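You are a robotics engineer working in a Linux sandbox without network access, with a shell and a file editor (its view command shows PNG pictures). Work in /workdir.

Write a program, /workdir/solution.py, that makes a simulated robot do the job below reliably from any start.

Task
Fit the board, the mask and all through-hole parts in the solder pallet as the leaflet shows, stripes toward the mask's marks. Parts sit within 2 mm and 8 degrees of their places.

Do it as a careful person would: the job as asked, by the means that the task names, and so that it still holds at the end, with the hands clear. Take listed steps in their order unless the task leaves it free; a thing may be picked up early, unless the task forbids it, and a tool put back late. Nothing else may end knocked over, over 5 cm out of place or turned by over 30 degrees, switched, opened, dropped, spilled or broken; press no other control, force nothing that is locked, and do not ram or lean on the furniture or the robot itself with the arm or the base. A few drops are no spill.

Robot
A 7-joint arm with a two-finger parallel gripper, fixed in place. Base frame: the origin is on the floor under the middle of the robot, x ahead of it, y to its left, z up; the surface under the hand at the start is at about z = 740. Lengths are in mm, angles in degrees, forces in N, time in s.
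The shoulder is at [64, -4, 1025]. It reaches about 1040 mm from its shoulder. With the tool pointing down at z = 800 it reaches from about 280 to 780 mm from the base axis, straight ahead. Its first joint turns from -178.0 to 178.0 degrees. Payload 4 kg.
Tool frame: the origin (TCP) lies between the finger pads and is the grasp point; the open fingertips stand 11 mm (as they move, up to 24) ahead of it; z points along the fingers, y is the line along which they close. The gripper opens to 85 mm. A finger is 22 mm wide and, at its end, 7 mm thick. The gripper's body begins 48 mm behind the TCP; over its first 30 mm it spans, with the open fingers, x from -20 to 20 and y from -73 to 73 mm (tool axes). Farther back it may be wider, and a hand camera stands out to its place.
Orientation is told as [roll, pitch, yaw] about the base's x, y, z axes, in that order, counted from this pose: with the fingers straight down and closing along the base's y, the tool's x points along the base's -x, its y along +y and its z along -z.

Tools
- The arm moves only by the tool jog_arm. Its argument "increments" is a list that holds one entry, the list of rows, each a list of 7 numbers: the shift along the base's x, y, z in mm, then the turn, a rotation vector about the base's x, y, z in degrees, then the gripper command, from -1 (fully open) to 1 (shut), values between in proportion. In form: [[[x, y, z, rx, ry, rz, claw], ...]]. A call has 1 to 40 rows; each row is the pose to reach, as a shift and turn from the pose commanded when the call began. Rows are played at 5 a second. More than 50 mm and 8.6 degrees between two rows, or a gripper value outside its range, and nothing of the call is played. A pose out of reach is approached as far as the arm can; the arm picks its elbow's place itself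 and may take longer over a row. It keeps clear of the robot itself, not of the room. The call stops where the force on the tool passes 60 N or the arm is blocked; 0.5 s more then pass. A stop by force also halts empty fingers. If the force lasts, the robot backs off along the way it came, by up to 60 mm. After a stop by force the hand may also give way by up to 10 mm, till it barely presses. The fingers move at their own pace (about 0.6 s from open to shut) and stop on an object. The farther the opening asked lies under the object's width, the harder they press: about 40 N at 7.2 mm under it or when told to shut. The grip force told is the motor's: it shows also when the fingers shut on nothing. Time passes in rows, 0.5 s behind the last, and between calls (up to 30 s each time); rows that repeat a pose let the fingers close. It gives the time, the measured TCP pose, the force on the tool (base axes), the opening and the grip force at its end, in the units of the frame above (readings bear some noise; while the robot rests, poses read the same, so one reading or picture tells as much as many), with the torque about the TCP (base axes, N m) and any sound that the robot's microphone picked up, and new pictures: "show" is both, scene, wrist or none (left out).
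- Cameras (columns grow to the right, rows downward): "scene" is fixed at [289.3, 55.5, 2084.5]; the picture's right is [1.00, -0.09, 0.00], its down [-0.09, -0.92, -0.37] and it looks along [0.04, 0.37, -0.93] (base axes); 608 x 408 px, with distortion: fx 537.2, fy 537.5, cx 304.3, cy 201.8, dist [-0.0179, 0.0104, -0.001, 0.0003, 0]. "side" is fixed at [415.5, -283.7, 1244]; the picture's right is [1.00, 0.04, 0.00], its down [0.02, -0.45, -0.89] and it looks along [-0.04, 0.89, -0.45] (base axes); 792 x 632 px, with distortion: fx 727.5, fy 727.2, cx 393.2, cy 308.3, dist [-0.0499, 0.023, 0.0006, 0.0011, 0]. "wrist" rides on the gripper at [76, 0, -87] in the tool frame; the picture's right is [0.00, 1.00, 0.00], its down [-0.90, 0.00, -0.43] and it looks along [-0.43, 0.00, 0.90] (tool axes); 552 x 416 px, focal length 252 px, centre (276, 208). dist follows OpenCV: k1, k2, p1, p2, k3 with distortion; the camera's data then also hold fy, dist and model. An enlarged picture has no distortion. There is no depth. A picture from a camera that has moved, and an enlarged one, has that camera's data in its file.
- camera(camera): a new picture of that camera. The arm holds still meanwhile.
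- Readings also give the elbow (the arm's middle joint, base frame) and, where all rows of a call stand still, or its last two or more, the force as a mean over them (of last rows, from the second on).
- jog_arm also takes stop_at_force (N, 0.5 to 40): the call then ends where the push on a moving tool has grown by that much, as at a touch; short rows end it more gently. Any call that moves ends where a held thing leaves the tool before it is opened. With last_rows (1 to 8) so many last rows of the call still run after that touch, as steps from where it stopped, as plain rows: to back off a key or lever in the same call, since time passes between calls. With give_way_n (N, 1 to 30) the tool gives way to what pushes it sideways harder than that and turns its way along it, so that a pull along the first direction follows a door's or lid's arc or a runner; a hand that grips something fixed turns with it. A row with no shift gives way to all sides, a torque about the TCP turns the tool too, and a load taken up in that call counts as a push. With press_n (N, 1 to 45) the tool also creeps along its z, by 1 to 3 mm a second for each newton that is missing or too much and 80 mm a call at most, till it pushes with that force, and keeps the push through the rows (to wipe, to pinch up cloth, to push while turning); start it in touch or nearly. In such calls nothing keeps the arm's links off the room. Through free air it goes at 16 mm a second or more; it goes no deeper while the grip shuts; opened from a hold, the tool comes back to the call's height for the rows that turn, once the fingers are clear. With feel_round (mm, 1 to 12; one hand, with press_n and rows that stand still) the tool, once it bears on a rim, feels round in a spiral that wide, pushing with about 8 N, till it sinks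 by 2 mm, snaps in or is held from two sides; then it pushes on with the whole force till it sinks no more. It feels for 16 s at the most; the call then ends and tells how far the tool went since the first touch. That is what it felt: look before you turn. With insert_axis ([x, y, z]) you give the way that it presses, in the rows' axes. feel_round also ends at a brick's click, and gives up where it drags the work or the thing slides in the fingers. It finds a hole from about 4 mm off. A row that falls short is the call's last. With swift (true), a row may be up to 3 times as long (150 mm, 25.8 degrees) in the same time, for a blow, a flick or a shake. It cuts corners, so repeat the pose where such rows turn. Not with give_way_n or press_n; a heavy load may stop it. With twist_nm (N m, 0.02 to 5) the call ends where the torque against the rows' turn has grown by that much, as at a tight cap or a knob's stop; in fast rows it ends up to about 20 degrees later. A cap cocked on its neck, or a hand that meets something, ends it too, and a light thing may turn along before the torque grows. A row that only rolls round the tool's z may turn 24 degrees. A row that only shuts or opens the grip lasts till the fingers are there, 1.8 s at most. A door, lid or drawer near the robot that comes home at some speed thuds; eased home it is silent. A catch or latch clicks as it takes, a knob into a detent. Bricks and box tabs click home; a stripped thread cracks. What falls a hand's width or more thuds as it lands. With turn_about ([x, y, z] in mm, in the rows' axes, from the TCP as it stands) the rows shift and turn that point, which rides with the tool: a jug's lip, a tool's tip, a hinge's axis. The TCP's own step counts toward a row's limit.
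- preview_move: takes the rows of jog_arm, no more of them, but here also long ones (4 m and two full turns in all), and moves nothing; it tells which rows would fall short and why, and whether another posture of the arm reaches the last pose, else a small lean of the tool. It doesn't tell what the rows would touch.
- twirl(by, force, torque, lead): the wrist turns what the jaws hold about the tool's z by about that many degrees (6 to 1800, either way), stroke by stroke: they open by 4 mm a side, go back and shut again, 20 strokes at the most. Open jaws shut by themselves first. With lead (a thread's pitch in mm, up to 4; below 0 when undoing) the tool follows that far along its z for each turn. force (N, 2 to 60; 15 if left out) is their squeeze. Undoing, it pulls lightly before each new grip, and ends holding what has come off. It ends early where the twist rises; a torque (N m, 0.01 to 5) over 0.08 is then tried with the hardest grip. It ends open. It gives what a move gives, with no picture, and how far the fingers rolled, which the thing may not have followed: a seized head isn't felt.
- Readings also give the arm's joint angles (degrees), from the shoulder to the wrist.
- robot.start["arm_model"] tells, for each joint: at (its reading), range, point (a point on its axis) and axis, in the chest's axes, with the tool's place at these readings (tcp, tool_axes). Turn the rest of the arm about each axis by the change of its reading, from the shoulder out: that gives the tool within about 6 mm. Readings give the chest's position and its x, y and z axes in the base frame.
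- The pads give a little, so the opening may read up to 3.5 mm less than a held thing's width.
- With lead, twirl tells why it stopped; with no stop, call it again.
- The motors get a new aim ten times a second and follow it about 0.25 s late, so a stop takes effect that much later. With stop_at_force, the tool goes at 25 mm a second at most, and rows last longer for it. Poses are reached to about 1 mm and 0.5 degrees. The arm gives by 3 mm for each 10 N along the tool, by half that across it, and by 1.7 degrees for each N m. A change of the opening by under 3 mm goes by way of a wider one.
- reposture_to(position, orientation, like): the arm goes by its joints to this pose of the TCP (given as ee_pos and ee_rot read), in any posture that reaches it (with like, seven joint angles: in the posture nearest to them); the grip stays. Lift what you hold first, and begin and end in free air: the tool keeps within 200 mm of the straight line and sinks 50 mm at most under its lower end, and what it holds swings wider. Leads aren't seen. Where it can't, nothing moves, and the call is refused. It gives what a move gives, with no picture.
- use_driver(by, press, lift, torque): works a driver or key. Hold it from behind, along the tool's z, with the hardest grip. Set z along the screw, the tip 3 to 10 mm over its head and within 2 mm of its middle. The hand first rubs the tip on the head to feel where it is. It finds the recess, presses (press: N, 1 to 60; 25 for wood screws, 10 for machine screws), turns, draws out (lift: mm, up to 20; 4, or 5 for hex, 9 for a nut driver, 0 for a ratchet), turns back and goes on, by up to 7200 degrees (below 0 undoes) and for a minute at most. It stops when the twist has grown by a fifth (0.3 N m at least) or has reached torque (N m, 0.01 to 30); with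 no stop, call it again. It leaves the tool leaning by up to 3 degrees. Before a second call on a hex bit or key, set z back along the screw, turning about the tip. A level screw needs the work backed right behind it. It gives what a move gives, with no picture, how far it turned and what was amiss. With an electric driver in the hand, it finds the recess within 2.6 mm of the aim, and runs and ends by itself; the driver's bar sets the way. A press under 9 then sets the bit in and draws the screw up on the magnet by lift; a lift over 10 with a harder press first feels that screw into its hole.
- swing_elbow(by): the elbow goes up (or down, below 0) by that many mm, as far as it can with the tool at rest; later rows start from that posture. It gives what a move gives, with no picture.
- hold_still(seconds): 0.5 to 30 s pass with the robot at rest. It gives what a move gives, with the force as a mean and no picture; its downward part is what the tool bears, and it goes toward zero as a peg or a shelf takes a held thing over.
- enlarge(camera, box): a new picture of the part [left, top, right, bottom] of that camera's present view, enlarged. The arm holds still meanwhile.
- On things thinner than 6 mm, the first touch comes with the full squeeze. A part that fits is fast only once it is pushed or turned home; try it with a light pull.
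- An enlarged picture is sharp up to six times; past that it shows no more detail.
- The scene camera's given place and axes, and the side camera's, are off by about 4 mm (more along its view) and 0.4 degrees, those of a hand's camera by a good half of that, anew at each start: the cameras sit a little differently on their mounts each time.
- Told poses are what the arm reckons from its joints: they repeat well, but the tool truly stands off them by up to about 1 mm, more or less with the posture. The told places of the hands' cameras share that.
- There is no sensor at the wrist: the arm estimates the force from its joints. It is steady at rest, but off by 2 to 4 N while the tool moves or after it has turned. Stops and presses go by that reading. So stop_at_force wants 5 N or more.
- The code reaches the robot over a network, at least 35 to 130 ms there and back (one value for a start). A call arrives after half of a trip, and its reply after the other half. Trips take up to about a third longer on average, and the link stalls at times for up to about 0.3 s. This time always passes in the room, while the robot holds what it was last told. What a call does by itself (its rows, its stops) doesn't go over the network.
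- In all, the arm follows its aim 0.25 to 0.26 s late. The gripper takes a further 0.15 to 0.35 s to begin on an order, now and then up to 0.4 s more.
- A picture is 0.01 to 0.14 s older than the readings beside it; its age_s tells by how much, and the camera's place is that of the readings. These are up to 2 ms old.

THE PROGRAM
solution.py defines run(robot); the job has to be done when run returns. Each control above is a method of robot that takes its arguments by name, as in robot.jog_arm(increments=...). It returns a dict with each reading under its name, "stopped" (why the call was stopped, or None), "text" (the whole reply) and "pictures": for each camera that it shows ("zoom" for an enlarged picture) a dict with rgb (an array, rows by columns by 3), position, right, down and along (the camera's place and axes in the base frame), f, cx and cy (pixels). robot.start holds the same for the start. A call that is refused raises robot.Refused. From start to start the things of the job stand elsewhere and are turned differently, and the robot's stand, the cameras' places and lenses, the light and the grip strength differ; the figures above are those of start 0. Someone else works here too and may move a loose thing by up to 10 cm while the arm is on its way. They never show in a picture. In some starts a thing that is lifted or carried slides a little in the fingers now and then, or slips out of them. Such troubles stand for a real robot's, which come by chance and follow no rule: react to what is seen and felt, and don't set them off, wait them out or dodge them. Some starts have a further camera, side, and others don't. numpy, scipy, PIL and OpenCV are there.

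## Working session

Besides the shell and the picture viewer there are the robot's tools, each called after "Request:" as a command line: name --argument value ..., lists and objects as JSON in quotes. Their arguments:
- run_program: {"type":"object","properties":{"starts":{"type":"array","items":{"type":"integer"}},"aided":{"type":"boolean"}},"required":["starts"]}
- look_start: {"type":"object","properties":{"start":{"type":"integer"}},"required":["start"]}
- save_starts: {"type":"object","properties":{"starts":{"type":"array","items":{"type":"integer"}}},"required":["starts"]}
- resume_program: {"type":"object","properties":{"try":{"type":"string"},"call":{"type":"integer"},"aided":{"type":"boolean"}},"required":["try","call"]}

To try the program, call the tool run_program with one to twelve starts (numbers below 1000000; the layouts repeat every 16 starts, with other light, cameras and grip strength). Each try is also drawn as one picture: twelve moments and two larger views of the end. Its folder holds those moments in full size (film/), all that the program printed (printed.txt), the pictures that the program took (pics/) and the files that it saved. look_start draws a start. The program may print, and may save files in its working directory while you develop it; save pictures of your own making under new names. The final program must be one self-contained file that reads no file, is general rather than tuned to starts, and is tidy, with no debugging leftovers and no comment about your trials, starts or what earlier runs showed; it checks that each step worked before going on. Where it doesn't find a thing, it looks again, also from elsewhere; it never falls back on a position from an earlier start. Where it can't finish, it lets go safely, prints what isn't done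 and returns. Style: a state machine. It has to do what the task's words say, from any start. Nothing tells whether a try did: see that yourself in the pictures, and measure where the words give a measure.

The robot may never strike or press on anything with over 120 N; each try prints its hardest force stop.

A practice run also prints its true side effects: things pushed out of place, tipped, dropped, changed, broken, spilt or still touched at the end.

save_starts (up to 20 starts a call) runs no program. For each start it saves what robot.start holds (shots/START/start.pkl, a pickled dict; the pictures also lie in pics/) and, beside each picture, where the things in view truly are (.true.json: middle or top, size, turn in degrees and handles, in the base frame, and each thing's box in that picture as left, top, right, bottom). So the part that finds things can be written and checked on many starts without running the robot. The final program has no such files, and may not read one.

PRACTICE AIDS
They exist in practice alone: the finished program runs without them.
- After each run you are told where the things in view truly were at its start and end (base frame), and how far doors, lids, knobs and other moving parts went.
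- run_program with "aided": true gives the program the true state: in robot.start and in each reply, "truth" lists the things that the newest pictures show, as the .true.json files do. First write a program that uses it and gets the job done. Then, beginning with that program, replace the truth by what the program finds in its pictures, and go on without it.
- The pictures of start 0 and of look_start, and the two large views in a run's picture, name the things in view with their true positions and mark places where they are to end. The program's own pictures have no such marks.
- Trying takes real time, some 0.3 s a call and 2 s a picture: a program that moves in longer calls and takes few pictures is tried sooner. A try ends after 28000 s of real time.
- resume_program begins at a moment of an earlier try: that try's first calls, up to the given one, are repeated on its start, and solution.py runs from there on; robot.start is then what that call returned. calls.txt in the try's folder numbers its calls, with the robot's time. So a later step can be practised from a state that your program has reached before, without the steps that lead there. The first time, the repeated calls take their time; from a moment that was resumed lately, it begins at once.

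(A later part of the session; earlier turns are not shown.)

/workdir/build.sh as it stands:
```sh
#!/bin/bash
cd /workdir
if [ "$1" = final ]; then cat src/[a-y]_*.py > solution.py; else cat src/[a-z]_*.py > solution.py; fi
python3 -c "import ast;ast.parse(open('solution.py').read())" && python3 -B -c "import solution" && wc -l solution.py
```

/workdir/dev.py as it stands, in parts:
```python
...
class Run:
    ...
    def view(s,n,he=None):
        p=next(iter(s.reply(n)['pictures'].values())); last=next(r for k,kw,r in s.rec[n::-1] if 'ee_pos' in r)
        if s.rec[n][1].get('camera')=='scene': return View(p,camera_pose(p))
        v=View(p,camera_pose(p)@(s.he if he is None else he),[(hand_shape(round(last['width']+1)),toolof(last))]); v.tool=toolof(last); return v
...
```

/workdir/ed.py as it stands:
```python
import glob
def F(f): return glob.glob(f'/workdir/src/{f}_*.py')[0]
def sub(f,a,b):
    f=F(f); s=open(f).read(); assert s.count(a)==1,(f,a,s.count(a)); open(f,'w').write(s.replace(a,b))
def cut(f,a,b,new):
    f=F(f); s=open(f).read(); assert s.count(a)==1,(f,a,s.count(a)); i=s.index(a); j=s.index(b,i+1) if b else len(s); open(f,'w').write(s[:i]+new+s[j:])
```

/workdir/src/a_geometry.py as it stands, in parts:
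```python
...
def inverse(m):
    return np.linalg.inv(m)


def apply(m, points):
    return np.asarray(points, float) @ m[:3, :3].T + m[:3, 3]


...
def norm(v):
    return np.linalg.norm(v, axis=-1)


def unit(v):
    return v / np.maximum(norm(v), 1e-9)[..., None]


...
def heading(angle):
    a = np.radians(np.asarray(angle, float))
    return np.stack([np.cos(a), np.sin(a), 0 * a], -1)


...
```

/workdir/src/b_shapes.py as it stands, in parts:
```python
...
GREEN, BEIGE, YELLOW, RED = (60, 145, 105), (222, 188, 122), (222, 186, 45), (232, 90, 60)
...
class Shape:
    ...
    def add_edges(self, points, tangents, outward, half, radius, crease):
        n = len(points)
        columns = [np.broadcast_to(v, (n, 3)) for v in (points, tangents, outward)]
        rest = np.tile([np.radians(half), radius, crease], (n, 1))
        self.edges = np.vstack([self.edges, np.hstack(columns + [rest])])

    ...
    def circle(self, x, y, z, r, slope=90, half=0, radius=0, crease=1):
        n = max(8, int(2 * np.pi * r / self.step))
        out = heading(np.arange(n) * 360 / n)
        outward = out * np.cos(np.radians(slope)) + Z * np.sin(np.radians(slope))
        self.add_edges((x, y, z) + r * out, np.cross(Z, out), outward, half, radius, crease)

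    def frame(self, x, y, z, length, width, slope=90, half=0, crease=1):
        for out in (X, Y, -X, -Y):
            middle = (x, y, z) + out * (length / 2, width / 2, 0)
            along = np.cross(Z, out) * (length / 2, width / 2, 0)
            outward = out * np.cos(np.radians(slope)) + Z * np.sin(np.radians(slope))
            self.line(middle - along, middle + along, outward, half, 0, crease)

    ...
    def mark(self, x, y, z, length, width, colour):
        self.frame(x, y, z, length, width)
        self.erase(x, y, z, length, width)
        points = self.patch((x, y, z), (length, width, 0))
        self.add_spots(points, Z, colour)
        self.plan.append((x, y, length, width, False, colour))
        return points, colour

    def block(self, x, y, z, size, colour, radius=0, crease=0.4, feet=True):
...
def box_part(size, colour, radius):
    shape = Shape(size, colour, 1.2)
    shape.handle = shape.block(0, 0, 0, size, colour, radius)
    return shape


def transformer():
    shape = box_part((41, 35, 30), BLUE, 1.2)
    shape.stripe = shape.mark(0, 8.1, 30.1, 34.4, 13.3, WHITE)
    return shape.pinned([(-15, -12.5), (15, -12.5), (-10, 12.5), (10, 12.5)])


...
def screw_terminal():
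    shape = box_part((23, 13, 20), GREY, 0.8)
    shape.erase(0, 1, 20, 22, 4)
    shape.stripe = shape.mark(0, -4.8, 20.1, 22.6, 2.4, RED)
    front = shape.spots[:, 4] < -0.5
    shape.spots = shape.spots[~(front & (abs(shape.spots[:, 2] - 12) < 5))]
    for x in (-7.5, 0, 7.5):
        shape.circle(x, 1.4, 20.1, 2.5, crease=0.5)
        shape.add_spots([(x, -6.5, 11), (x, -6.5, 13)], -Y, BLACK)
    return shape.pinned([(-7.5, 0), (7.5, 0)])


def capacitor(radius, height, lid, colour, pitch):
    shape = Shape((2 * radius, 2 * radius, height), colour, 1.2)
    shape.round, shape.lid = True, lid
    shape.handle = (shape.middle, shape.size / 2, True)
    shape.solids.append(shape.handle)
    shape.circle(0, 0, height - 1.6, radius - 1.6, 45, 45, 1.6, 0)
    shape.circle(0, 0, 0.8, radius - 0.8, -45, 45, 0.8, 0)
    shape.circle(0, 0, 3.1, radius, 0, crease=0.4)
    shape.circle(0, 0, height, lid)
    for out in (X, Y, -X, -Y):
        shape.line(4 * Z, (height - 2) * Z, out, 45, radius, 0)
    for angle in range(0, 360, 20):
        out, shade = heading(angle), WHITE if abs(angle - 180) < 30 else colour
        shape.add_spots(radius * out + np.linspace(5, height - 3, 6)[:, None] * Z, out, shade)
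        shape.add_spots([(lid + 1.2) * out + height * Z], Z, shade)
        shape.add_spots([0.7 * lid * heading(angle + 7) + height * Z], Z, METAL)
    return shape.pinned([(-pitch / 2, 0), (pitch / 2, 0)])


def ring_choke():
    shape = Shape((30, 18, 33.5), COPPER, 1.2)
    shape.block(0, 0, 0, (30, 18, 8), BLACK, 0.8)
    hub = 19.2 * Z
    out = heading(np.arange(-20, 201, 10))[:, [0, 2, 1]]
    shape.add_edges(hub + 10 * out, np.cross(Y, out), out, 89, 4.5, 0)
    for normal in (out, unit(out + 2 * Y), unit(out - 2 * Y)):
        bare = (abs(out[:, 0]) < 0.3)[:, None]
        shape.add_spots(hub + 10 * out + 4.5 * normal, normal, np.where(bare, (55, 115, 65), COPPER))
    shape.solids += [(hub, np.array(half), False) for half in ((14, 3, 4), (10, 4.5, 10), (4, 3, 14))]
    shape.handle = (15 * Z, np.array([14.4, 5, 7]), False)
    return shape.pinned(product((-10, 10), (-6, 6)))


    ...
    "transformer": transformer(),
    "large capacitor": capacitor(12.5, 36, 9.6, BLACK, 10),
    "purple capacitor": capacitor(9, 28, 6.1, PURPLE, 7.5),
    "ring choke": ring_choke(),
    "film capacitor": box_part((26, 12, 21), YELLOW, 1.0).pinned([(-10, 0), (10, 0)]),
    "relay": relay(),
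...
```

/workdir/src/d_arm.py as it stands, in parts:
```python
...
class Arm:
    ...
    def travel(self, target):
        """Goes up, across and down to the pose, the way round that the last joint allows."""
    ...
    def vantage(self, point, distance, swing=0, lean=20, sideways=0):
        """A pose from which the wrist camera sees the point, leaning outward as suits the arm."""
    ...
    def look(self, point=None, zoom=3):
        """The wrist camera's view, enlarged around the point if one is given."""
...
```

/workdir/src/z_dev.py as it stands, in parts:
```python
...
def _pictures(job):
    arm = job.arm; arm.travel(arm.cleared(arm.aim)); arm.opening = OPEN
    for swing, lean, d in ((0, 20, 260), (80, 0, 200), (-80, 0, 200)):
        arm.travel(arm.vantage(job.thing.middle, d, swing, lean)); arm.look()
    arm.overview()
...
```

View /workdir/v/a.png

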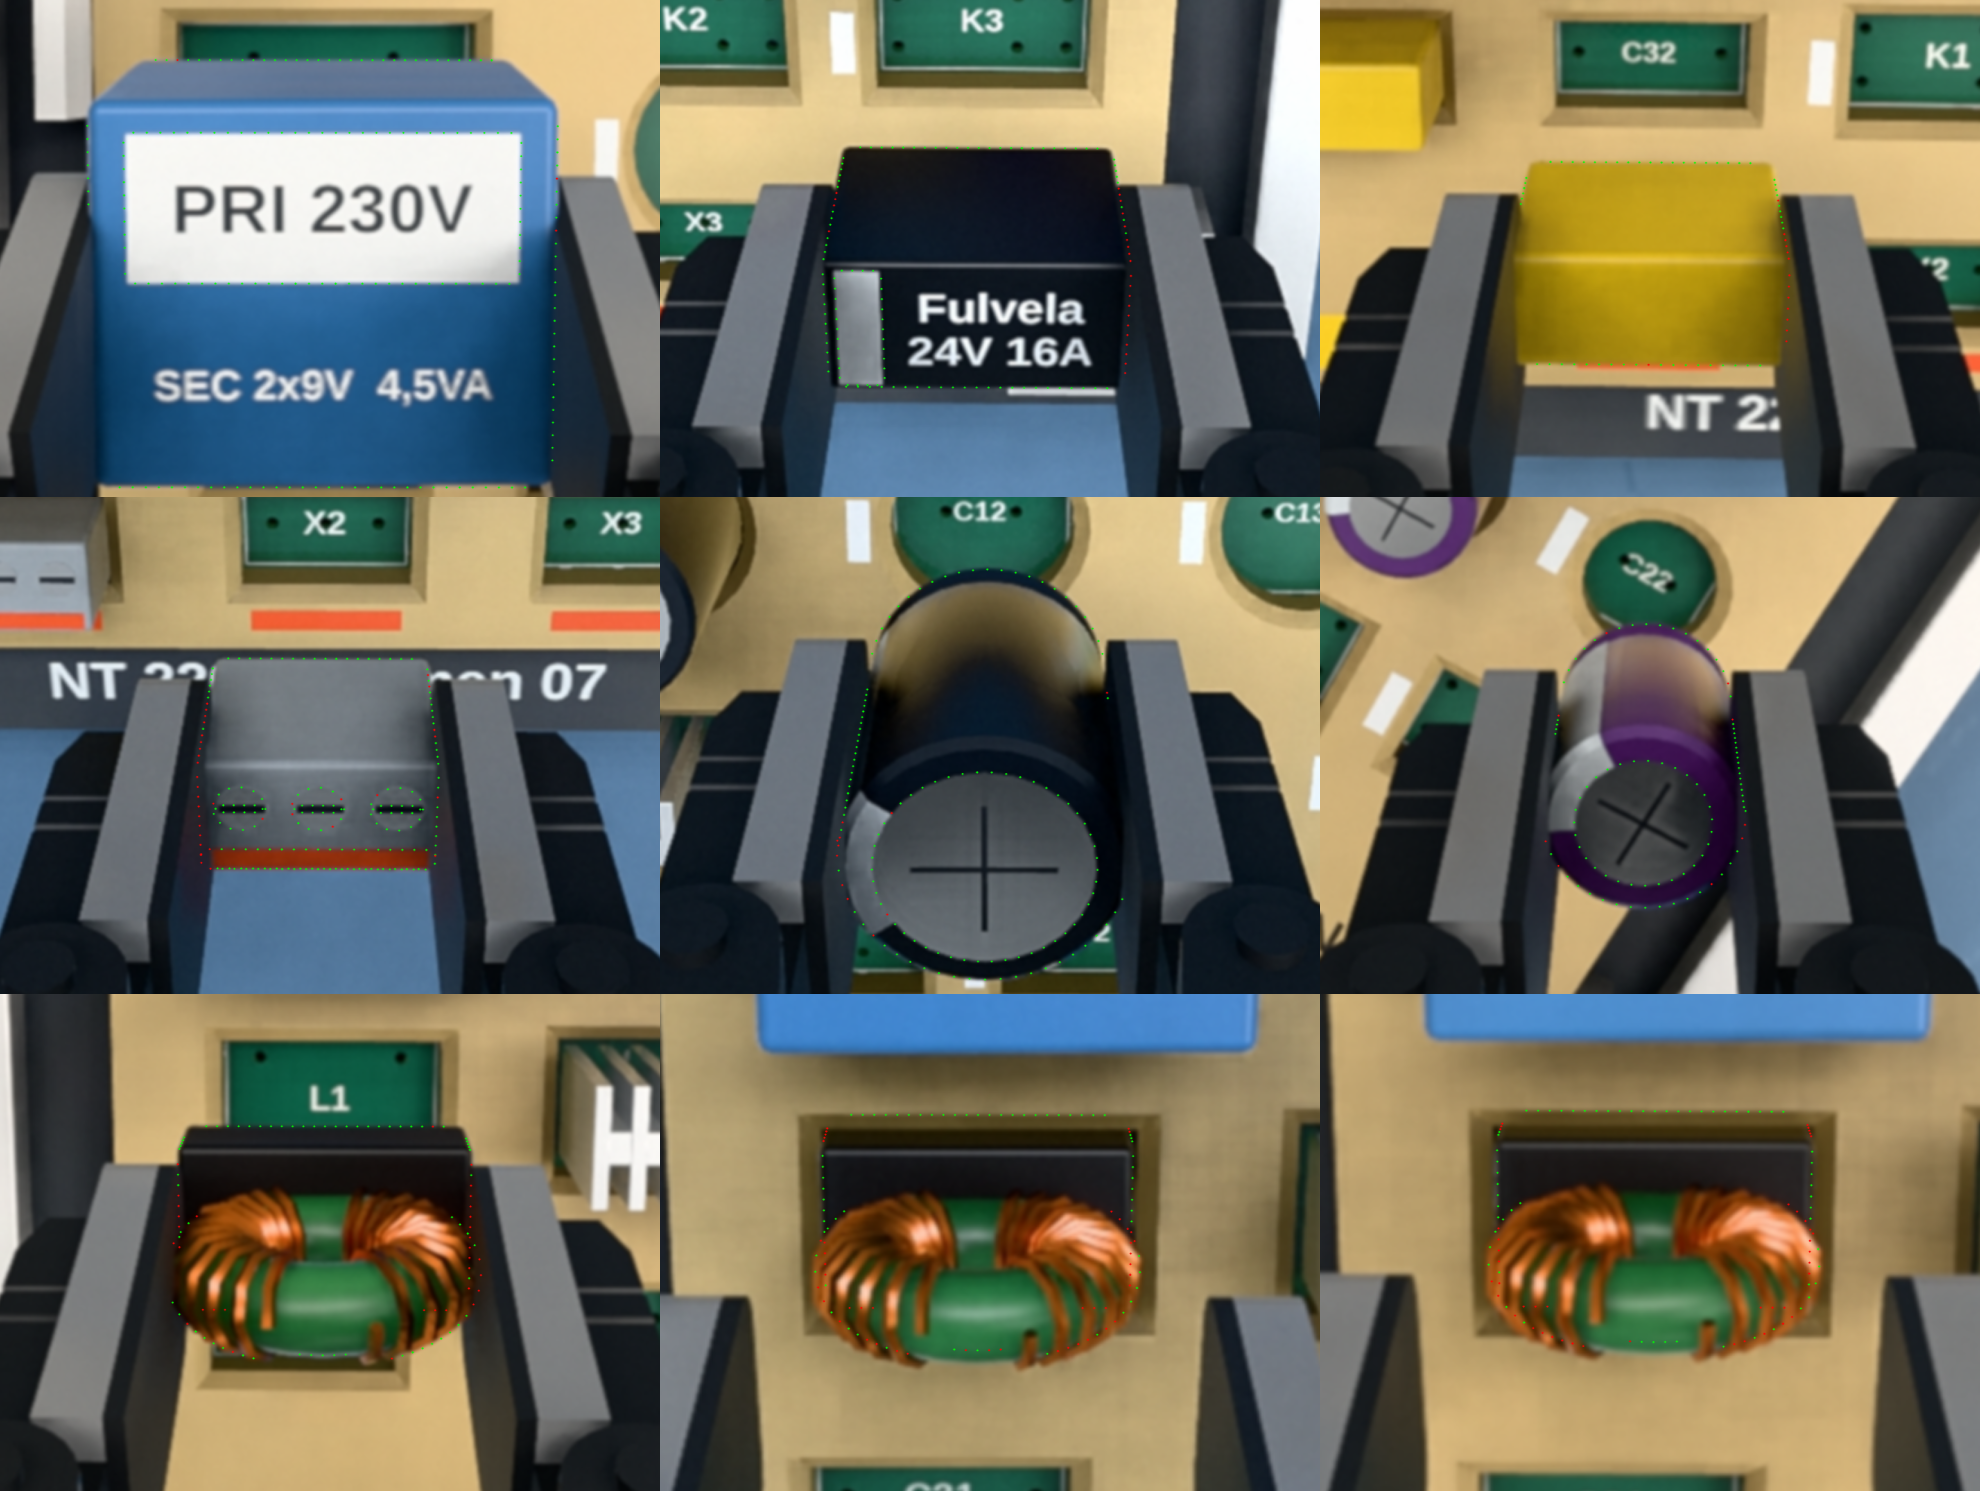

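```bash
cd /workdir && python3 - <<'E'
from ed import *
sub('b','''    shape.stripe = shape.mark(0, -4.8, 20.1, 22.6, 2.4, RED)''','''    shape.stripe = shape.mark(0, -4.9, 20.2, 22.7, 2.4, RED)''')
sub('b','''        shape.circle(x, 1.4, 20.1, 2.5, crease=0.5)
''','''        shape.circle(x, 1.4, 20.5, 2.5, crease=0.3)
        shape.frame(x, 1.4, 20.5, 4.5, 0.8, crease=0.5)
''')
sub('b','BLUE, 1.2)','BLUE, 1.5)'); sub('b','YELLOW, 1.0)','YELLOW, 1.2)')
sub('b','shape.handle = shape.block(0, 0, 0, size, colour, radius)','shape.handle = shape.block(0, 0, 0, size, colour, radius, 0.15)')
sub('b','''    hub = 19.2 * Z
    out = heading(np.arange(-20, 201, 10))[:, [0, 2, 1]]
    shape.add_edges(hub + 10 * out, np.cross(Y, out), out, 89, 4.5, 0)
    for normal in (out, unit(out + 2 * Y), unit(out - 2 * Y)):
        bare = (abs(out[:, 0]) < 0.3)[:, None]
''','''    hub = 19 * Z
    out = heading(np.arange(-20, 201, 10))[:, [0, 2, 1]]
    bare = (abs(out[:, 0]) < 0.3)[:, None]
    shape.add_edges(hub + np.where(bare, 9.2, 10) * out, np.cross(Y, out), out, 89, 4.6, 0)
    for normal in (out, unit(out + 2 * Y), unit(out - 2 * Y)):
''')
sub('b','shape.circle(0, 0, 0.8, radius - 0.8, -45, 45, 0.8, 0)','shape.circle(0, 0, 1.6, radius - 1.6, -45, 45, 1.6, 0)')
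sub('b','shape.circle(0, 0, 3.1, radius, 0, crease=0.4)','shape.circle(0, 0, 3.6, radius, 0, crease=0.2)')
sub('b','shape.circle(0, 0, height, lid)','shape.circle(0, 0, height + 0.1, lid)')
sub('b','capacitor(12.5, 36, 9.6,','capacitor(12.5, 36, 9.55,'); sub('b','capacitor(9, 28, 6.1,','capacitor(9, 28, 6.05,')
sub('z','''    for swing, lean, d in ((0, 20, 260), (80, 0, 200), (-80, 0, 200)):
        arm.travel(arm.vantage(job.thing.middle, d, swing, lean)); arm.look()''','''    for swing, lean, side, d in ((0, 20, 0, 330), (40, 20, -25, 300), (-40, 20, 25, 300), (0, -10, 0, 260)):
        arm.travel(arm.vantage(job.thing.middle, d, swing, lean, side)); arm.look()''')
E
./build.sh; cat > slides.py <<'E'
from dev import *
for k in sys.argv[1:]:
    r=Run(k); out=[]; g=None
    def near(n):
        T=r.view(n).tool; tip=apply(T,25*Z)
        ts=r.rec[n][2].get('truth') or []
        ts=[t for t in ts if name.split()[0] in t['name']]
        if not ts: return None
        t=min(ts,key=lambda t:norm(np.array(t['centre'])-tip))
        return None if norm(np.array(t['centre'])-tip)>45 else (apply(inverse(T),t['centre']),t['tilt'],T)
    for l in r.log:
        m=re.match(r'\s*(\d+)\s+(confirm|in_hand) (.*?) = ',l)
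        if 'AFTER_SLIP' in l: print(k,l)
        if not m: continue
        name=m[3]
        if m[2]=='confirm':
            g=near(int(m[1]))
            if 'False' in l: print(k,l)
        else:
            h=near(int(m[1]))
            est=np.array([float(x) for q in re.findall(r'\[([^\]]*)\]',l)[2:4] for x in q.split()] or [9]*6)
            if g and h and (norm(h[0]-g[0])>1.9 or abs(h[1]-g[1])>1) or norm(est[[0,2,4]])>1.5:
                print(k,m[1],name,'true',*((h[0]-g[0],h[1]-g[1],'down',-h[2][2,:3]) if g and h else ()),'est',est)
            g=h
E
python3 slides.py 11.6 11.7
```

```text
1478 solution.py
11.6 88 large capacitor true [-0.35  1.96  0.02] 0 down [-0.26 -0.    0.97] est [ 0.02  0.88  0.02  0.1  -0.03 -0.48]
11.6 143 == AFTER_SLIP 6 purple capacitor t 221.9
11.6 202 film capacitor true [0.82 0.84 2.98] 0 down [-0.08  0.01  1.  ] est [-0.08  0.    2.24 -0.07 -0.32 -0.04]
11.6 261 relay true [0.22 0.31 3.7 ] 0 down [-0. -0.  1.] est [-0.7   0.13  4.44 -0.14  0.03  0.06]
11.7 34 board true [ 0.56 -0.28 -0.13] 2 down [-0.35  0.    0.94] est [ 0.11 -0.12  0.06 -0.01  2.22 -0.06]
11.7 188 ring choke true [-0.01 -0.51  0.02] 0 down [-0.26  0.01  0.97] est [-2.61 -0.34  3.    0.02  2.64 -0.06]
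11.7 266 relay true [-0.35  0.19 -0.7 ] 0 down [-0.    0.01  1.  ] est [-2.01 -0.27  2.14 -0.17  0.27  0.07]
11.7 305 screw terminal true [-0.26  0.2  -0.8 ] 0 down [-0.    0.01  1.  ] est [-0.31  0.15  0.78 -0.05  5.73  0.04]
11.7 324 screw terminal true est [-2.39 -0.61  3.36  0.01  2.57 -0.08]
11.7 344 screw terminal true est [ 0.99  0.05 -0.86  0.07  6.08 -0.11]
```

Request:
run_program --starts '[8,9,10,11,12,13,14,15]' --aided true

```text
start 8: the program ran to its end; ended at 592 s after 373 calls; force stops 0; side effects: none; picture: runs/012_start8/film.png
truly, at the start (base frame, mm): black solder pallet middle [330.0, 612.0, 751.0], turned -39.0 degrees; green power board middle [38.0, 727.0, 754.0], turned -45.0 degrees; beige placing mask middle [154.0, 868.0, 754.0], turned -42.0 degrees; blue transformer middle [567.0, 517.0, 762.0], turned -49.0 degrees; large black capacitor middle [526.0, 482.0, 765.0], turned -49.0 degrees; large black capacitor middle [561.0, 441.0, 765.0], turned -49.0 degrees; large black capacitor middle [596.0, 400.0, 765.0], turned -49.0 degrees; purple capacitor middle [645.0, 426.0, 761.0], turned -49.0 degrees; purple capacitor middle [672.0, 394.0, 761.0], turned -49.0 degrees; upright ring choke middle [611.0, 465.0, 764.0], turned -49.0 degrees; yellow film capacitor middle [630.0, 360.0, 758.0], turned -49.0 degrees; yellow film capacitor middle [598.0, 333.0, 758.0], turned -49.0 degrees; black power relay middle [494.0, 454.0, 758.0], turned -49.0 degrees; black power relay middle [529.0, 413.0, 758.0], turned -49.0 degrees; black power relay middle [564.0, 372.0, 758.0], turned -49.0 degrees; grey screw terminal middle [464.0, 428.0, 757.0], turned -49.0 degrees
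truly, at the end (base frame, mm): black solder pallet middle [330.0, 612.0, 751.0], turned -39.0 degrees; green power board middle [330.0, 612.0, 764.0], turned -40.0 degrees; beige placing mask middle [330.0, 612.0, 766.0], turned -40.0 degrees; blue transformer middle [300.0, 699.0, 765.0], turned -40.0 degrees; large black capacitor middle [343.0, 663.0, 768.0], turned -39.0 degrees; large black capacitor middle [379.0, 634.0, 768.0], turned -38.0 degrees; large black capacitor middle [414.0, 605.0, 768.0], turned -39.0 degrees; purple capacitor middle [375.0, 582.0, 766.0], turned -39.0 degrees; purple capacitor middle [403.0, 562.0, 764.0], turned -39.0 degrees; upright ring choke middle [273.0, 669.0, 767.0], turned -40.0 degrees; yellow film capacitor middle [249.0, 647.0, 761.0], turned -40.0 degrees; yellow film capacitor middle [281.0, 620.0, 761.0], turned -40.0 degrees; black power relay middle [314.0, 593.0, 761.0], turned -40.0 degrees; black power relay middle [379.0, 540.0, 761.0], turned -40.0 degrees; black power relay middle [346.0, 566.0, 761.0], turned -40.0 degrees; grey screw terminal middle [260.0, 593.0, 760.0], turned -39.0 degrees
Not fitted: purple capacitor
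1 locat appro grasp carry align inser coax carry align inser relea verif
3 appro grasp carry align inser coax relea verif
6 appro grasp carry align inser relea verif locat searc
8 appro grasp carry align inser coax relea verif
16 appro grasp carry align inser coax relea verif
calls 373 t 592.2 real 761 cpu 21

start 9: the program ran to its end; ended at 519 s after 355 calls; force stops 0; side effects: none; picture: runs/012_start9/film.png
truly, at the start (base frame, mm): black solder pallet middle [369.0, 636.0, 751.0], turned -49.0 degrees; green power board middle [49.0, 762.0, 754.0], turned -46.0 degrees; beige placing mask middle [192.0, 871.0, 754.0], turned -41.0 degrees; blue transformer middle [485.0, 466.0, 762.0], turned -41.0 degrees; large black capacitor middle [449.0, 425.0, 765.0], turned -41.0 degrees; large black capacitor middle [490.0, 389.0, 765.0], turned -41.0 degrees; large black capacitor middle [531.0, 354.0, 765.0], turned -41.0 degrees; purple capacitor middle [576.0, 387.0, 761.0], turned -41.0 degrees; purple capacitor middle [607.0, 360.0, 761.0], turned -41.0 degrees; upright ring choke middle [536.0, 421.0, 764.0], turned -41.0 degrees; yellow film capacitor middle [570.0, 320.0, 758.0], turned -41.0 degrees; yellow film capacitor middle [543.0, 288.0, 758.0], turned -41.0 degrees; black power relay middle [422.0, 393.0, 758.0], turned -41.0 degrees; black power relay middle [463.0, 358.0, 758.0], turned -41.0 degrees; black power relay middle [504.0, 322.0, 758.0], turned -41.0 degrees; grey screw terminal middle [396.0, 363.0, 757.0], turned -41.0 degrees
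truly, at the end (base frame, mm): black solder pallet middle [370.0, 636.0, 751.0], turned -49.0 degrees; green power board middle [370.0, 637.0, 764.0], turned -49.0 degrees; beige placing mask middle [370.0, 636.0, 766.0], turned -49.0 degrees; blue transformer middle [354.0, 727.0, 765.0], turned -49.0 degrees; large black capacitor middle [392.0, 685.0, 768.0], turned -49.0 degrees; large black capacitor middle [422.0, 650.0, 768.0], turned -49.0 degrees; large black capacitor middle [452.0, 615.0, 768.0], turned -49.0 degrees; purple capacitor middle [411.0, 601.0, 764.0], turned -49.0 degrees; purple capacitor middle [434.0, 576.0, 764.0], turned -48.0 degrees; upright ring choke middle [323.0, 702.0, 767.0], turned -49.0 degrees; yellow film capacitor middle [296.0, 683.0, 761.0], turned -49.0 degrees; yellow film capacitor middle [323.0, 651.0, 761.0], turned -49.0 degrees; black power relay middle [351.0, 620.0, 761.0], turned -49.0 degrees; black power relay middle [406.0, 557.0, 761.0], turned -49.0 degrees; black power relay middle [378.0, 589.0, 761.0], turned -49.0 degrees; grey screw terminal middle [297.0, 629.0, 760.0], turned -49.0 degrees
All is fitted.
10 appro grasp carry align inser coax relea verif
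calls 355 t 519.0 real 699 cpu 20

start 10: the program ran to its end; ended at 570 s after 374 calls; force stops 0; side effects: none; picture: runs/012_start10/film.png
truly, at the start (base frame, mm): black solder pallet middle [295.0, 595.0, 751.0], turned -45.0 degrees; green power board middle [42.0, 719.0, 754.0], turned -48.0 degrees; beige placing mask middle [170.0, 863.0, 754.0], turned -45.0 degrees; blue transformer middle [466.0, 424.0, 762.0], turned -28.0 degrees; large black capacitor middle [440.0, 376.0, 765.0], turned -28.0 degrees; large black capacitor middle [488.0, 351.0, 765.0], turned -28.0 degrees; large black capacitor middle [536.0, 326.0, 765.0], turned -28.0 degrees; purple capacitor middle [572.0, 368.0, 761.0], turned -28.0 degrees; purple capacitor middle [609.0, 348.0, 761.0], turned -28.0 degrees; upright ring choke middle [526.0, 392.0, 764.0], turned -28.0 degrees; yellow film capacitor middle [582.0, 301.0, 758.0], turned -28.0 degrees; yellow film capacitor middle [562.0, 264.0, 758.0], turned -28.0 degrees; black power relay middle [421.0, 339.0, 758.0], turned -28.0 degrees; black power relay middle [468.0, 314.0, 758.0], turned -28.0 degrees; black power relay middle [516.0, 289.0, 758.0], turned -28.0 degrees; grey screw terminal middle [402.0, 304.0, 757.0], turned -28.0 degrees
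truly, at the end (base frame, mm): black solder pallet middle [295.0, 595.0, 751.0], turned -45.0 degrees; green power board middle [295.0, 595.0, 764.0], turned -45.0 degrees; beige placing mask middle [295.0, 595.0, 766.0], turned -45.0 degrees; blue transformer middle [274.0, 684.0, 765.0], turned -45.0 degrees; large black capacitor middle [314.0, 645.0, 768.0], turned -45.0 degrees; large black capacitor middle [346.0, 612.0, 768.0], turned -45.0 degrees; large black capacitor middle [378.0, 579.0, 768.0], turned -45.0 degrees; purple capacitor middle [339.0, 562.0, 764.0], turned -45.0 degrees; purple capacitor middle [363.0, 538.0, 764.0], turned -44.0 degrees; upright ring choke middle [245.0, 658.0, 767.0], turned -45.0 degrees; yellow film capacitor middle [218.0, 637.0, 761.0], turned -46.0 degrees; yellow film capacitor middle [248.0, 607.0, 761.0], turned -45.0 degrees; black power relay middle [277.0, 578.0, 761.0], turned -45.0 degrees; black power relay middle [337.0, 518.0, 761.0], turned -45.0 degrees; black power relay middle [307.0, 548.0, 761.0], turned -45.0 degrees; grey screw terminal middle [224.0, 584.0, 760.0], turned -44.0 degrees
All is fitted.
0 locat appro locat appro grasp carry align inser relea verif
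10 appro grasp carry align inser coax carry align inser relea verif
calls 374 t 570.2 real 752 cpu 23

start 11: the program ran to its end; ended at 542 s after 353 calls; force stops 0; side effects: none; picture: runs/012_start11/film.png
truly, at the start (base frame, mm): black solder pallet middle [312.0, 605.0, 751.0], turned -56.0 degrees; green power board middle [1.0, 748.0, 754.0], turned -43.0 degrees; beige placing mask middle [151.0, 868.0, 754.0], turned -43.0 degrees; blue transformer middle [511.0, 470.0, 762.0], turned -51.0 degrees; large black capacitor middle [470.0, 436.0, 765.0], turned -51.0 degrees; large black capacitor middle [504.0, 394.0, 765.0], turned -51.0 degrees; large black capacitor middle [538.0, 353.0, 765.0], turned -51.0 degrees; purple capacitor middle [587.0, 377.0, 761.0], turned -51.0 degrees; purple capacitor middle [614.0, 345.0, 761.0], turned -51.0 degrees; upright ring choke middle [555.0, 418.0, 764.0], turned -51.0 degrees; yellow film capacitor middle [571.0, 312.0, 758.0], turned -51.0 degrees; yellow film capacitor middle [539.0, 286.0, 758.0], turned -51.0 degrees; black power relay middle [437.0, 410.0, 758.0], turned -51.0 degrees; black power relay middle [471.0, 368.0, 758.0], turned -51.0 degrees; black power relay middle [506.0, 326.0, 758.0], turned -51.0 degrees; grey screw terminal middle [406.0, 384.0, 757.0], turned -51.0 degrees
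truly, at the end (base frame, mm): black solder pallet middle [312.0, 605.0, 751.0], turned -56.0 degrees; green power board middle [312.0, 605.0, 764.0], turned -56.0 degrees; beige placing mask middle [312.0, 605.0, 766.0], turned -56.0 degrees; blue transformer middle [307.0, 697.0, 765.0], turned -56.0 degrees; large black capacitor middle [339.0, 650.0, 768.0], turned -55.0 degrees; large black capacitor middle [365.0, 612.0, 768.0], turned -55.0 degrees; large black capacitor middle [391.0, 574.0, 768.0], turned -56.0 degrees; purple capacitor middle [349.0, 565.0, 764.0], turned -56.0 degrees; purple capacitor middle [368.0, 537.0, 764.0], turned -55.0 degrees; upright ring choke middle [273.0, 676.0, 767.0], turned -55.0 degrees; yellow film capacitor middle [244.0, 660.0, 761.0], turned -56.0 degrees; yellow film capacitor middle [538.0, 285.0, 758.0], turned -51.0 degrees; black power relay middle [291.0, 591.0, 761.0], turned -56.0 degrees; black power relay middle [339.0, 522.0, 761.0], turned -56.0 degrees; black power relay middle [315.0, 556.0, 761.0], turned -55.0 degrees; grey screw terminal middle [239.0, 607.0, 760.0], turned -56.0 degrees
Not fitted: film capacitor
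10 appro grasp carry after locat searc
calls 353 t 541.5 real 711 cpu 23

start 12: the program ran to its end; ended at 528 s after 348 calls; force stops 0; side effects: none; picture: runs/012_start12/film.png
truly, at the start (base frame, mm): black solder pallet middle [312.0, 618.0, 751.0], turned -52.0 degrees; green power board middle [29.0, 734.0, 754.0], turned -45.0 degrees; beige placing mask middle [163.0, 854.0, 754.0], turned -44.0 degrees; blue transformer middle [486.0, 472.0, 762.0], turned -50.0 degrees; large black capacitor middle [445.0, 437.0, 765.0], turned -50.0 degrees; large black capacitor middle [480.0, 396.0, 765.0], turned -50.0 degrees; large black capacitor middle [515.0, 355.0, 765.0], turned -50.0 degrees; purple capacitor middle [564.0, 381.0, 761.0], turned -50.0 degrees; purple capacitor middle [591.0, 349.0, 761.0], turned -50.0 degrees; upright ring choke middle [530.0, 420.0, 764.0], turned -50.0 degrees; yellow film capacitor middle [548.0, 315.0, 758.0], turned -50.0 degrees; yellow film capacitor middle [516.0, 288.0, 758.0], turned -50.0 degrees; black power relay middle [413.0, 410.0, 758.0], turned -50.0 degrees; black power relay middle [448.0, 369.0, 758.0], turned -50.0 degrees; black power relay middle [483.0, 328.0, 758.0], turned -50.0 degrees; grey screw terminal middle [382.0, 384.0, 757.0], turned -50.0 degrees
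truly, at the end (base frame, mm): black solder pallet middle [312.0, 618.0, 751.0], turned -52.0 degrees; green power board middle [312.0, 619.0, 764.0], turned -52.0 degrees; beige placing mask middle [312.0, 619.0, 766.0], turned -52.0 degrees; blue transformer middle [302.0, 710.0, 765.0], turned -52.0 degrees; large black capacitor middle [336.0, 666.0, 768.0], turned -52.0 degrees; large black capacitor middle [364.0, 629.0, 768.0], turned -52.0 degrees; large black capacitor middle [393.0, 593.0, 768.0], turned -52.0 degrees; purple capacitor middle [351.0, 581.0, 764.0], turned -52.0 degrees; purple capacitor middle [372.0, 554.0, 764.0], turned -53.0 degrees; upright ring choke middle [269.0, 687.0, 767.0], turned -52.0 degrees; yellow film capacitor middle [240.0, 670.0, 761.0], turned -52.0 degrees; yellow film capacitor middle [266.0, 637.0, 761.0], turned -52.0 degrees; black power relay middle [292.0, 604.0, 761.0], turned -52.0 degrees; black power relay middle [344.0, 537.0, 761.0], turned -52.0 degrees; black power relay middle [318.0, 571.0, 761.0], turned -52.0 degrees; grey screw terminal middle [239.0, 616.0, 760.0], turned -52.0 degrees
All is fitted.
7 appro grasp carry align inser coax relea verif
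calls 348 t 527.8 real 711 cpu 22

start 13: the program ran to its end; ended at 562 s after 348 calls; force stops 0; side effects: none; picture: runs/012_start13/film.png
truly, at the start (base frame, mm): black solder pallet middle [345.0, 638.0, 751.0], turned -54.0 degrees; green power board middle [35.0, 722.0, 754.0], turned -44.0 degrees; beige placing mask middle [168.0, 853.0, 754.0], turned -47.0 degrees; blue transformer middle [573.0, 526.0, 762.0], turned -56.0 degrees; large black capacitor middle [529.0, 496.0, 765.0], turned -56.0 degrees; large black capacitor middle [559.0, 451.0, 765.0], turned -56.0 degrees; large black capacitor middle [589.0, 407.0, 765.0], turned -56.0 degrees; purple capacitor middle [641.0, 427.0, 761.0], turned -56.0 degrees; purple capacitor middle [664.0, 392.0, 761.0], turned -56.0 degrees; upright ring choke middle [611.0, 470.0, 764.0], turned -56.0 degrees; yellow film capacitor middle [618.0, 364.0, 758.0], turned -56.0 degrees; yellow film capacitor middle [584.0, 340.0, 758.0], turned -56.0 degrees; black power relay middle [494.0, 472.0, 758.0], turned -56.0 degrees; black power relay middle [524.0, 428.0, 758.0], turned -56.0 degrees; black power relay middle [554.0, 383.0, 758.0], turned -56.0 degrees; grey screw terminal middle [461.0, 450.0, 757.0], turned -56.0 degrees
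truly, at the end (base frame, mm): black solder pallet middle [345.0, 638.0, 751.0], turned -54.0 degrees; green power board middle [345.0, 638.0, 764.0], turned -54.0 degrees; beige placing mask middle [345.0, 638.0, 766.0], turned -54.0 degrees; blue transformer middle [337.0, 730.0, 765.0], turned -54.0 degrees; large black capacitor middle [370.0, 685.0, 768.0], turned -53.0 degrees; large black capacitor middle [398.0, 648.0, 768.0], turned -53.0 degrees; large black capacitor middle [425.0, 610.0, 768.0], turned -53.0 degrees; purple capacitor middle [383.0, 600.0, 764.0], turned -53.0 degrees; purple capacitor middle [404.0, 572.0, 764.0], turned -54.0 degrees; upright ring choke middle [304.0, 707.0, 767.0], turned -54.0 degrees; yellow film capacitor middle [275.0, 691.0, 761.0], turned -54.0 degrees; yellow film capacitor middle [300.0, 658.0, 761.0], turned -54.0 degrees; black power relay middle [324.0, 624.0, 761.0], turned -54.0 degrees; black power relay middle [375.0, 556.0, 761.0], turned -54.0 degrees; black power relay middle [349.0, 590.0, 761.0], turned -54.0 degrees; grey screw terminal middle [272.0, 637.0, 760.0], turned -54.0 degrees
All is fitted.
16 appro grasp carry align inser coax relea verif
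calls 348 t 562.2 real 749 cpu 21

start 14: the program ran to its end; ended at 542 s after 353 calls; force stops 0; side effects: none; picture: runs/012_start14/film.png
truly, at the start (base frame, mm): black solder pallet middle [311.0, 583.0, 751.0], turned -44.0 degrees; green power board middle [20.0, 754.0, 754.0], turned -46.0 degrees; beige placing mask middle [180.0, 849.0, 754.0], turned -40.0 degrees; blue transformer middle [515.0, 463.0, 762.0], turned -45.0 degrees; large black capacitor middle [477.0, 425.0, 765.0], turned -45.0 degrees; large black capacitor middle [515.0, 387.0, 765.0], turned -45.0 degrees; large black capacitor middle [553.0, 349.0, 765.0], turned -45.0 degrees; purple capacitor middle [599.0, 378.0, 761.0], turned -45.0 degrees; purple capacitor middle [629.0, 348.0, 761.0], turned -45.0 degrees; upright ring choke middle [563.0, 415.0, 764.0], turned -45.0 degrees; yellow film capacitor middle [589.0, 312.0, 758.0], turned -45.0 degrees; yellow film capacitor middle [559.0, 282.0, 758.0], turned -45.0 degrees; black power relay middle [447.0, 396.0, 758.0], turned -45.0 degrees; black power relay middle [485.0, 358.0, 758.0], turned -45.0 degrees; black power relay middle [523.0, 319.0, 758.0], turned -45.0 degrees; grey screw terminal middle [418.0, 368.0, 757.0], turned -45.0 degrees
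truly, at the end (base frame, mm): black solder pallet middle [311.0, 583.0, 751.0], turned -44.0 degrees; green power board middle [311.0, 583.0, 764.0], turned -44.0 degrees; beige placing mask middle [311.0, 583.0, 766.0], turned -44.0 degrees; blue transformer middle [289.0, 672.0, 765.0], turned -44.0 degrees; large black capacitor middle [329.0, 633.0, 768.0], turned -44.0 degrees; large black capacitor middle [362.0, 601.0, 768.0], turned -44.0 degrees; large black capacitor middle [395.0, 569.0, 768.0], turned -44.0 degrees; purple capacitor middle [355.0, 551.0, 764.0], turned -44.0 degrees; purple capacitor middle [379.0, 527.0, 764.0], turned -44.0 degrees; upright ring choke middle [259.0, 645.0, 767.0], turned -44.0 degrees; yellow film capacitor middle [233.0, 625.0, 761.0], turned -44.0 degrees; yellow film capacitor middle [264.0, 595.0, 761.0], turned -44.0 degrees; black power relay middle [293.0, 566.0, 761.0], turned -44.0 degrees; black power relay middle [353.0, 507.0, 761.0], turned -44.0 degrees; black power relay middle [323.0, 536.0, 761.0], turned -44.0 degrees; grey screw terminal middle [239.0, 571.0, 760.0], turned -44.0 degrees
All is fitted.
9 appro grasp carry align inser coax relea verif
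calls 353 t 542.1 real 732 cpu 21

start 15: the program ran to its end; ended at 182 s after 101 calls; force stops 0; side effects: none; picture: runs/012_start15/film.png
truly, at the start (base frame, mm): black solder pallet middle [340.0, 634.0, 751.0], turned -36.0 degrees; green power board middle [20.0, 752.0, 754.0], turned -40.0 degrees; beige placing mask middle [173.0, 862.0, 754.0], turned -43.0 degrees; blue transformer middle [469.0, 435.0, 762.0], turned -29.0 degrees; large black capacitor middle [443.0, 387.0, 765.0], turned -29.0 degrees; large black capacitor middle [490.0, 361.0, 765.0], turned -29.0 degrees; large black capacitor middle [537.0, 335.0, 765.0], turned -29.0 degrees; purple capacitor middle [574.0, 376.0, 761.0], turned -29.0 degrees; purple capacitor middle [610.0, 355.0, 761.0], turned -29.0 degrees; upright ring choke middle [528.0, 401.0, 764.0], turned -29.0 degrees; yellow film capacitor middle [582.0, 309.0, 758.0], turned -29.0 degrees; yellow film capacitor middle [562.0, 273.0, 758.0], turned -29.0 degrees; black power relay middle [422.0, 351.0, 758.0], turned -29.0 degrees; black power relay middle [469.0, 324.0, 758.0], turned -29.0 degrees; black power relay middle [516.0, 298.0, 758.0], turned -29.0 degrees; grey screw terminal middle [402.0, 316.0, 757.0], turned -29.0 degrees
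truly, at the end (base frame, mm): black solder pallet middle [340.0, 634.0, 751.0], turned -37.0 degrees; green power board middle [340.0, 634.0, 764.0], turned -37.0 degrees; beige placing mask middle [340.0, 634.0, 766.0], turned -37.0 degrees; blue transformer middle [306.0, 719.0, 765.0], turned -37.0 degrees; large black capacitor middle [352.0, 686.0, 768.0], turned -39.0 degrees; large black capacitor middle [490.0, 361.0, 765.0], turned -29.0 degrees; large black capacitor middle [537.0, 334.0, 765.0], turned -29.0 degrees; purple capacitor middle [573.0, 376.0, 761.0], turned -29.0 degrees; purple capacitor middle [610.0, 355.0, 761.0], turned -29.0 degrees; upright ring choke middle [528.0, 401.0, 764.0], turned -29.0 degrees; yellow film capacitor middle [582.0, 309.0, 758.0], turned -29.0 degrees; yellow film capacitor middle [562.0, 272.0, 758.0], turned -29.0 degrees; black power relay middle [422.0, 350.0, 758.0], turned -29.0 degrees; black power relay middle [469.0, 324.0, 758.0], turned -29.0 degrees; black power relay middle [516.0, 298.0, 758.0], turned -29.0 degrees; grey screw terminal middle [402.0, 316.0, 757.0], turned -29.0 degrees
Not fitted: large capacitor, large capacitor, purple capacitor, purple capacitor, ring choke, film capacitor, film capacitor, relay, relay, relay, screw terminal, screw terminal, screw terminal
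3 appro grasp carry align inser coax relea verif
4 appro give_
calls 101 t 182.2 real 244 cpu 11
```

```bash
cd /workdir; python3 slides.py 12.{8..15}
```

```text
12.8 57 mask true [-0.1   0.55  0.26] 2 down [-0.65 -0.01  0.76] est [ 0.19  0.1  -0.03  0.1   1.71 -0.  ]
12.8 96 large capacitor true [-0.11 -0.09 -0.21] 0 down [-0.18  0.    0.98] est [-1.45 -0.04  0.82 -0.21 -1.16  0.09]
12.8 154 purple capacitor true [ 0.38  1.08 -0.2 ] 0 down [-0.18 -0.    0.98] est [ -5.93   0.28   4.56  -0.05 -10.66   0.36]
12.8 203 ring choke true [0.22 1.19 0.03] 4 down [-0.17 -0.    0.98] est [-1.79  1.08  2.15 -0.27  1.85  0.36]
12.8 244 film capacitor true [0.61 0.54 0.61] 1 down [-0. -0.  1.] est [-0.49  0.32  1.11  0.01  2.02  0.12]
12.8 341 screw terminal true est [-1.48  0.37  1.38  0.01  0.06  0.07]
12.8 360 screw terminal true est [-2.32  0.43  3.03  0.05  0.85 -0.02]
12.9 226 film capacitor true [ 0.44 -0.59  0.14] 0 down [-0.09  0.    1.  ] est [-1.64 -0.21  2.05  0.03  2.21 -0.03]
12.10  24    confirm board = False  
12.10 213 film capacitor true [ 0.15 -1.66  0.31] 0 down [-0.  0.  1.] est [-0.41 -0.52 -0.08 -0.12  1.85 -0.  ]
12.10 233 film capacitor true [ 0.26 -1.34  0.2 ] 0 down [ 0. -0.  1.] est [ 1.32 -0.82 -2.44 -0.05 -0.85 -0.06]
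12.10 242 film capacitor true [ 0.33 -0.16 -0.39] 1 down [-0.01 -0.01  1.  ] est [-1.24 -0.06  1.77 -0.07  2.   -0.02]
12.10 322 screw terminal true [ 0.19 -2.31 -0.49] 1 down [-0.    0.01  1.  ] est [-0.01 -0.28 -0.    0.09 -0.   -0.29]
12.10 342 screw terminal true est [-1.38 -0.02  1.5   0.06  0.18 -0.09]
12.11 225 == AFTER_SLIP 10 film capacitor t 355.2
12.11 303 screw terminal true [ 0.08 -0.35  0.2 ] 0 down [0. 0. 1.] est [-1.71 -0.5   1.51  0.08  0.05 -0.1 ]
12.12 161 purple capacitor true [-0.35 -0.36 -0.2 ] 0 down [0.01 0.   1.  ] est [-2.5   0.06  1.26  0.09 -2.52  0.08]
12.12 202 film capacitor true [-0.39  0.09  3.48] 0 down [-0.09  0.01  1.  ] est [-1.66  0.01  4.75  0.25  1.98 -0.07]
12.13 27 board true [0.4  1.09 1.58] 0 down [-0.35 -0.    0.94] est [ 0.04 -0.82  0.84 -0.2  -0.07 -0.05]
12.13 142 purple capacitor true [-0.58 -1.14 -1.74] 1 down [-0.17  0.01  0.99] est [-0.01 -0.64 -0.01 -0.    0.01  0.38]
12.14 186 ring choke true [-0.4  -0.48 -1.14] 0 down [-0.09  0.    1.  ] est [-1.61 -0.13  1.71  0.11  1.89 -0.02]
12.14 206 film capacitor true [-0.51  1.21 -0.41] 1 down [0. 0. 1.] est [-2.21  0.54  3.06 -0.05  4.54  0.16]
12.14 227 film capacitor true [-0.51  0.26  0.19] 0 down [-0.01  0.    1.  ] est [-0.63  0.16  1.18 -0.16  1.89  0.06]
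12.15 89 large capacitor true [0.13 0.34 0.26] 0 down [-0.26 -0.    0.96] est [-1.38  0.43  0.69 -0.07 -0.92  0.05]
```

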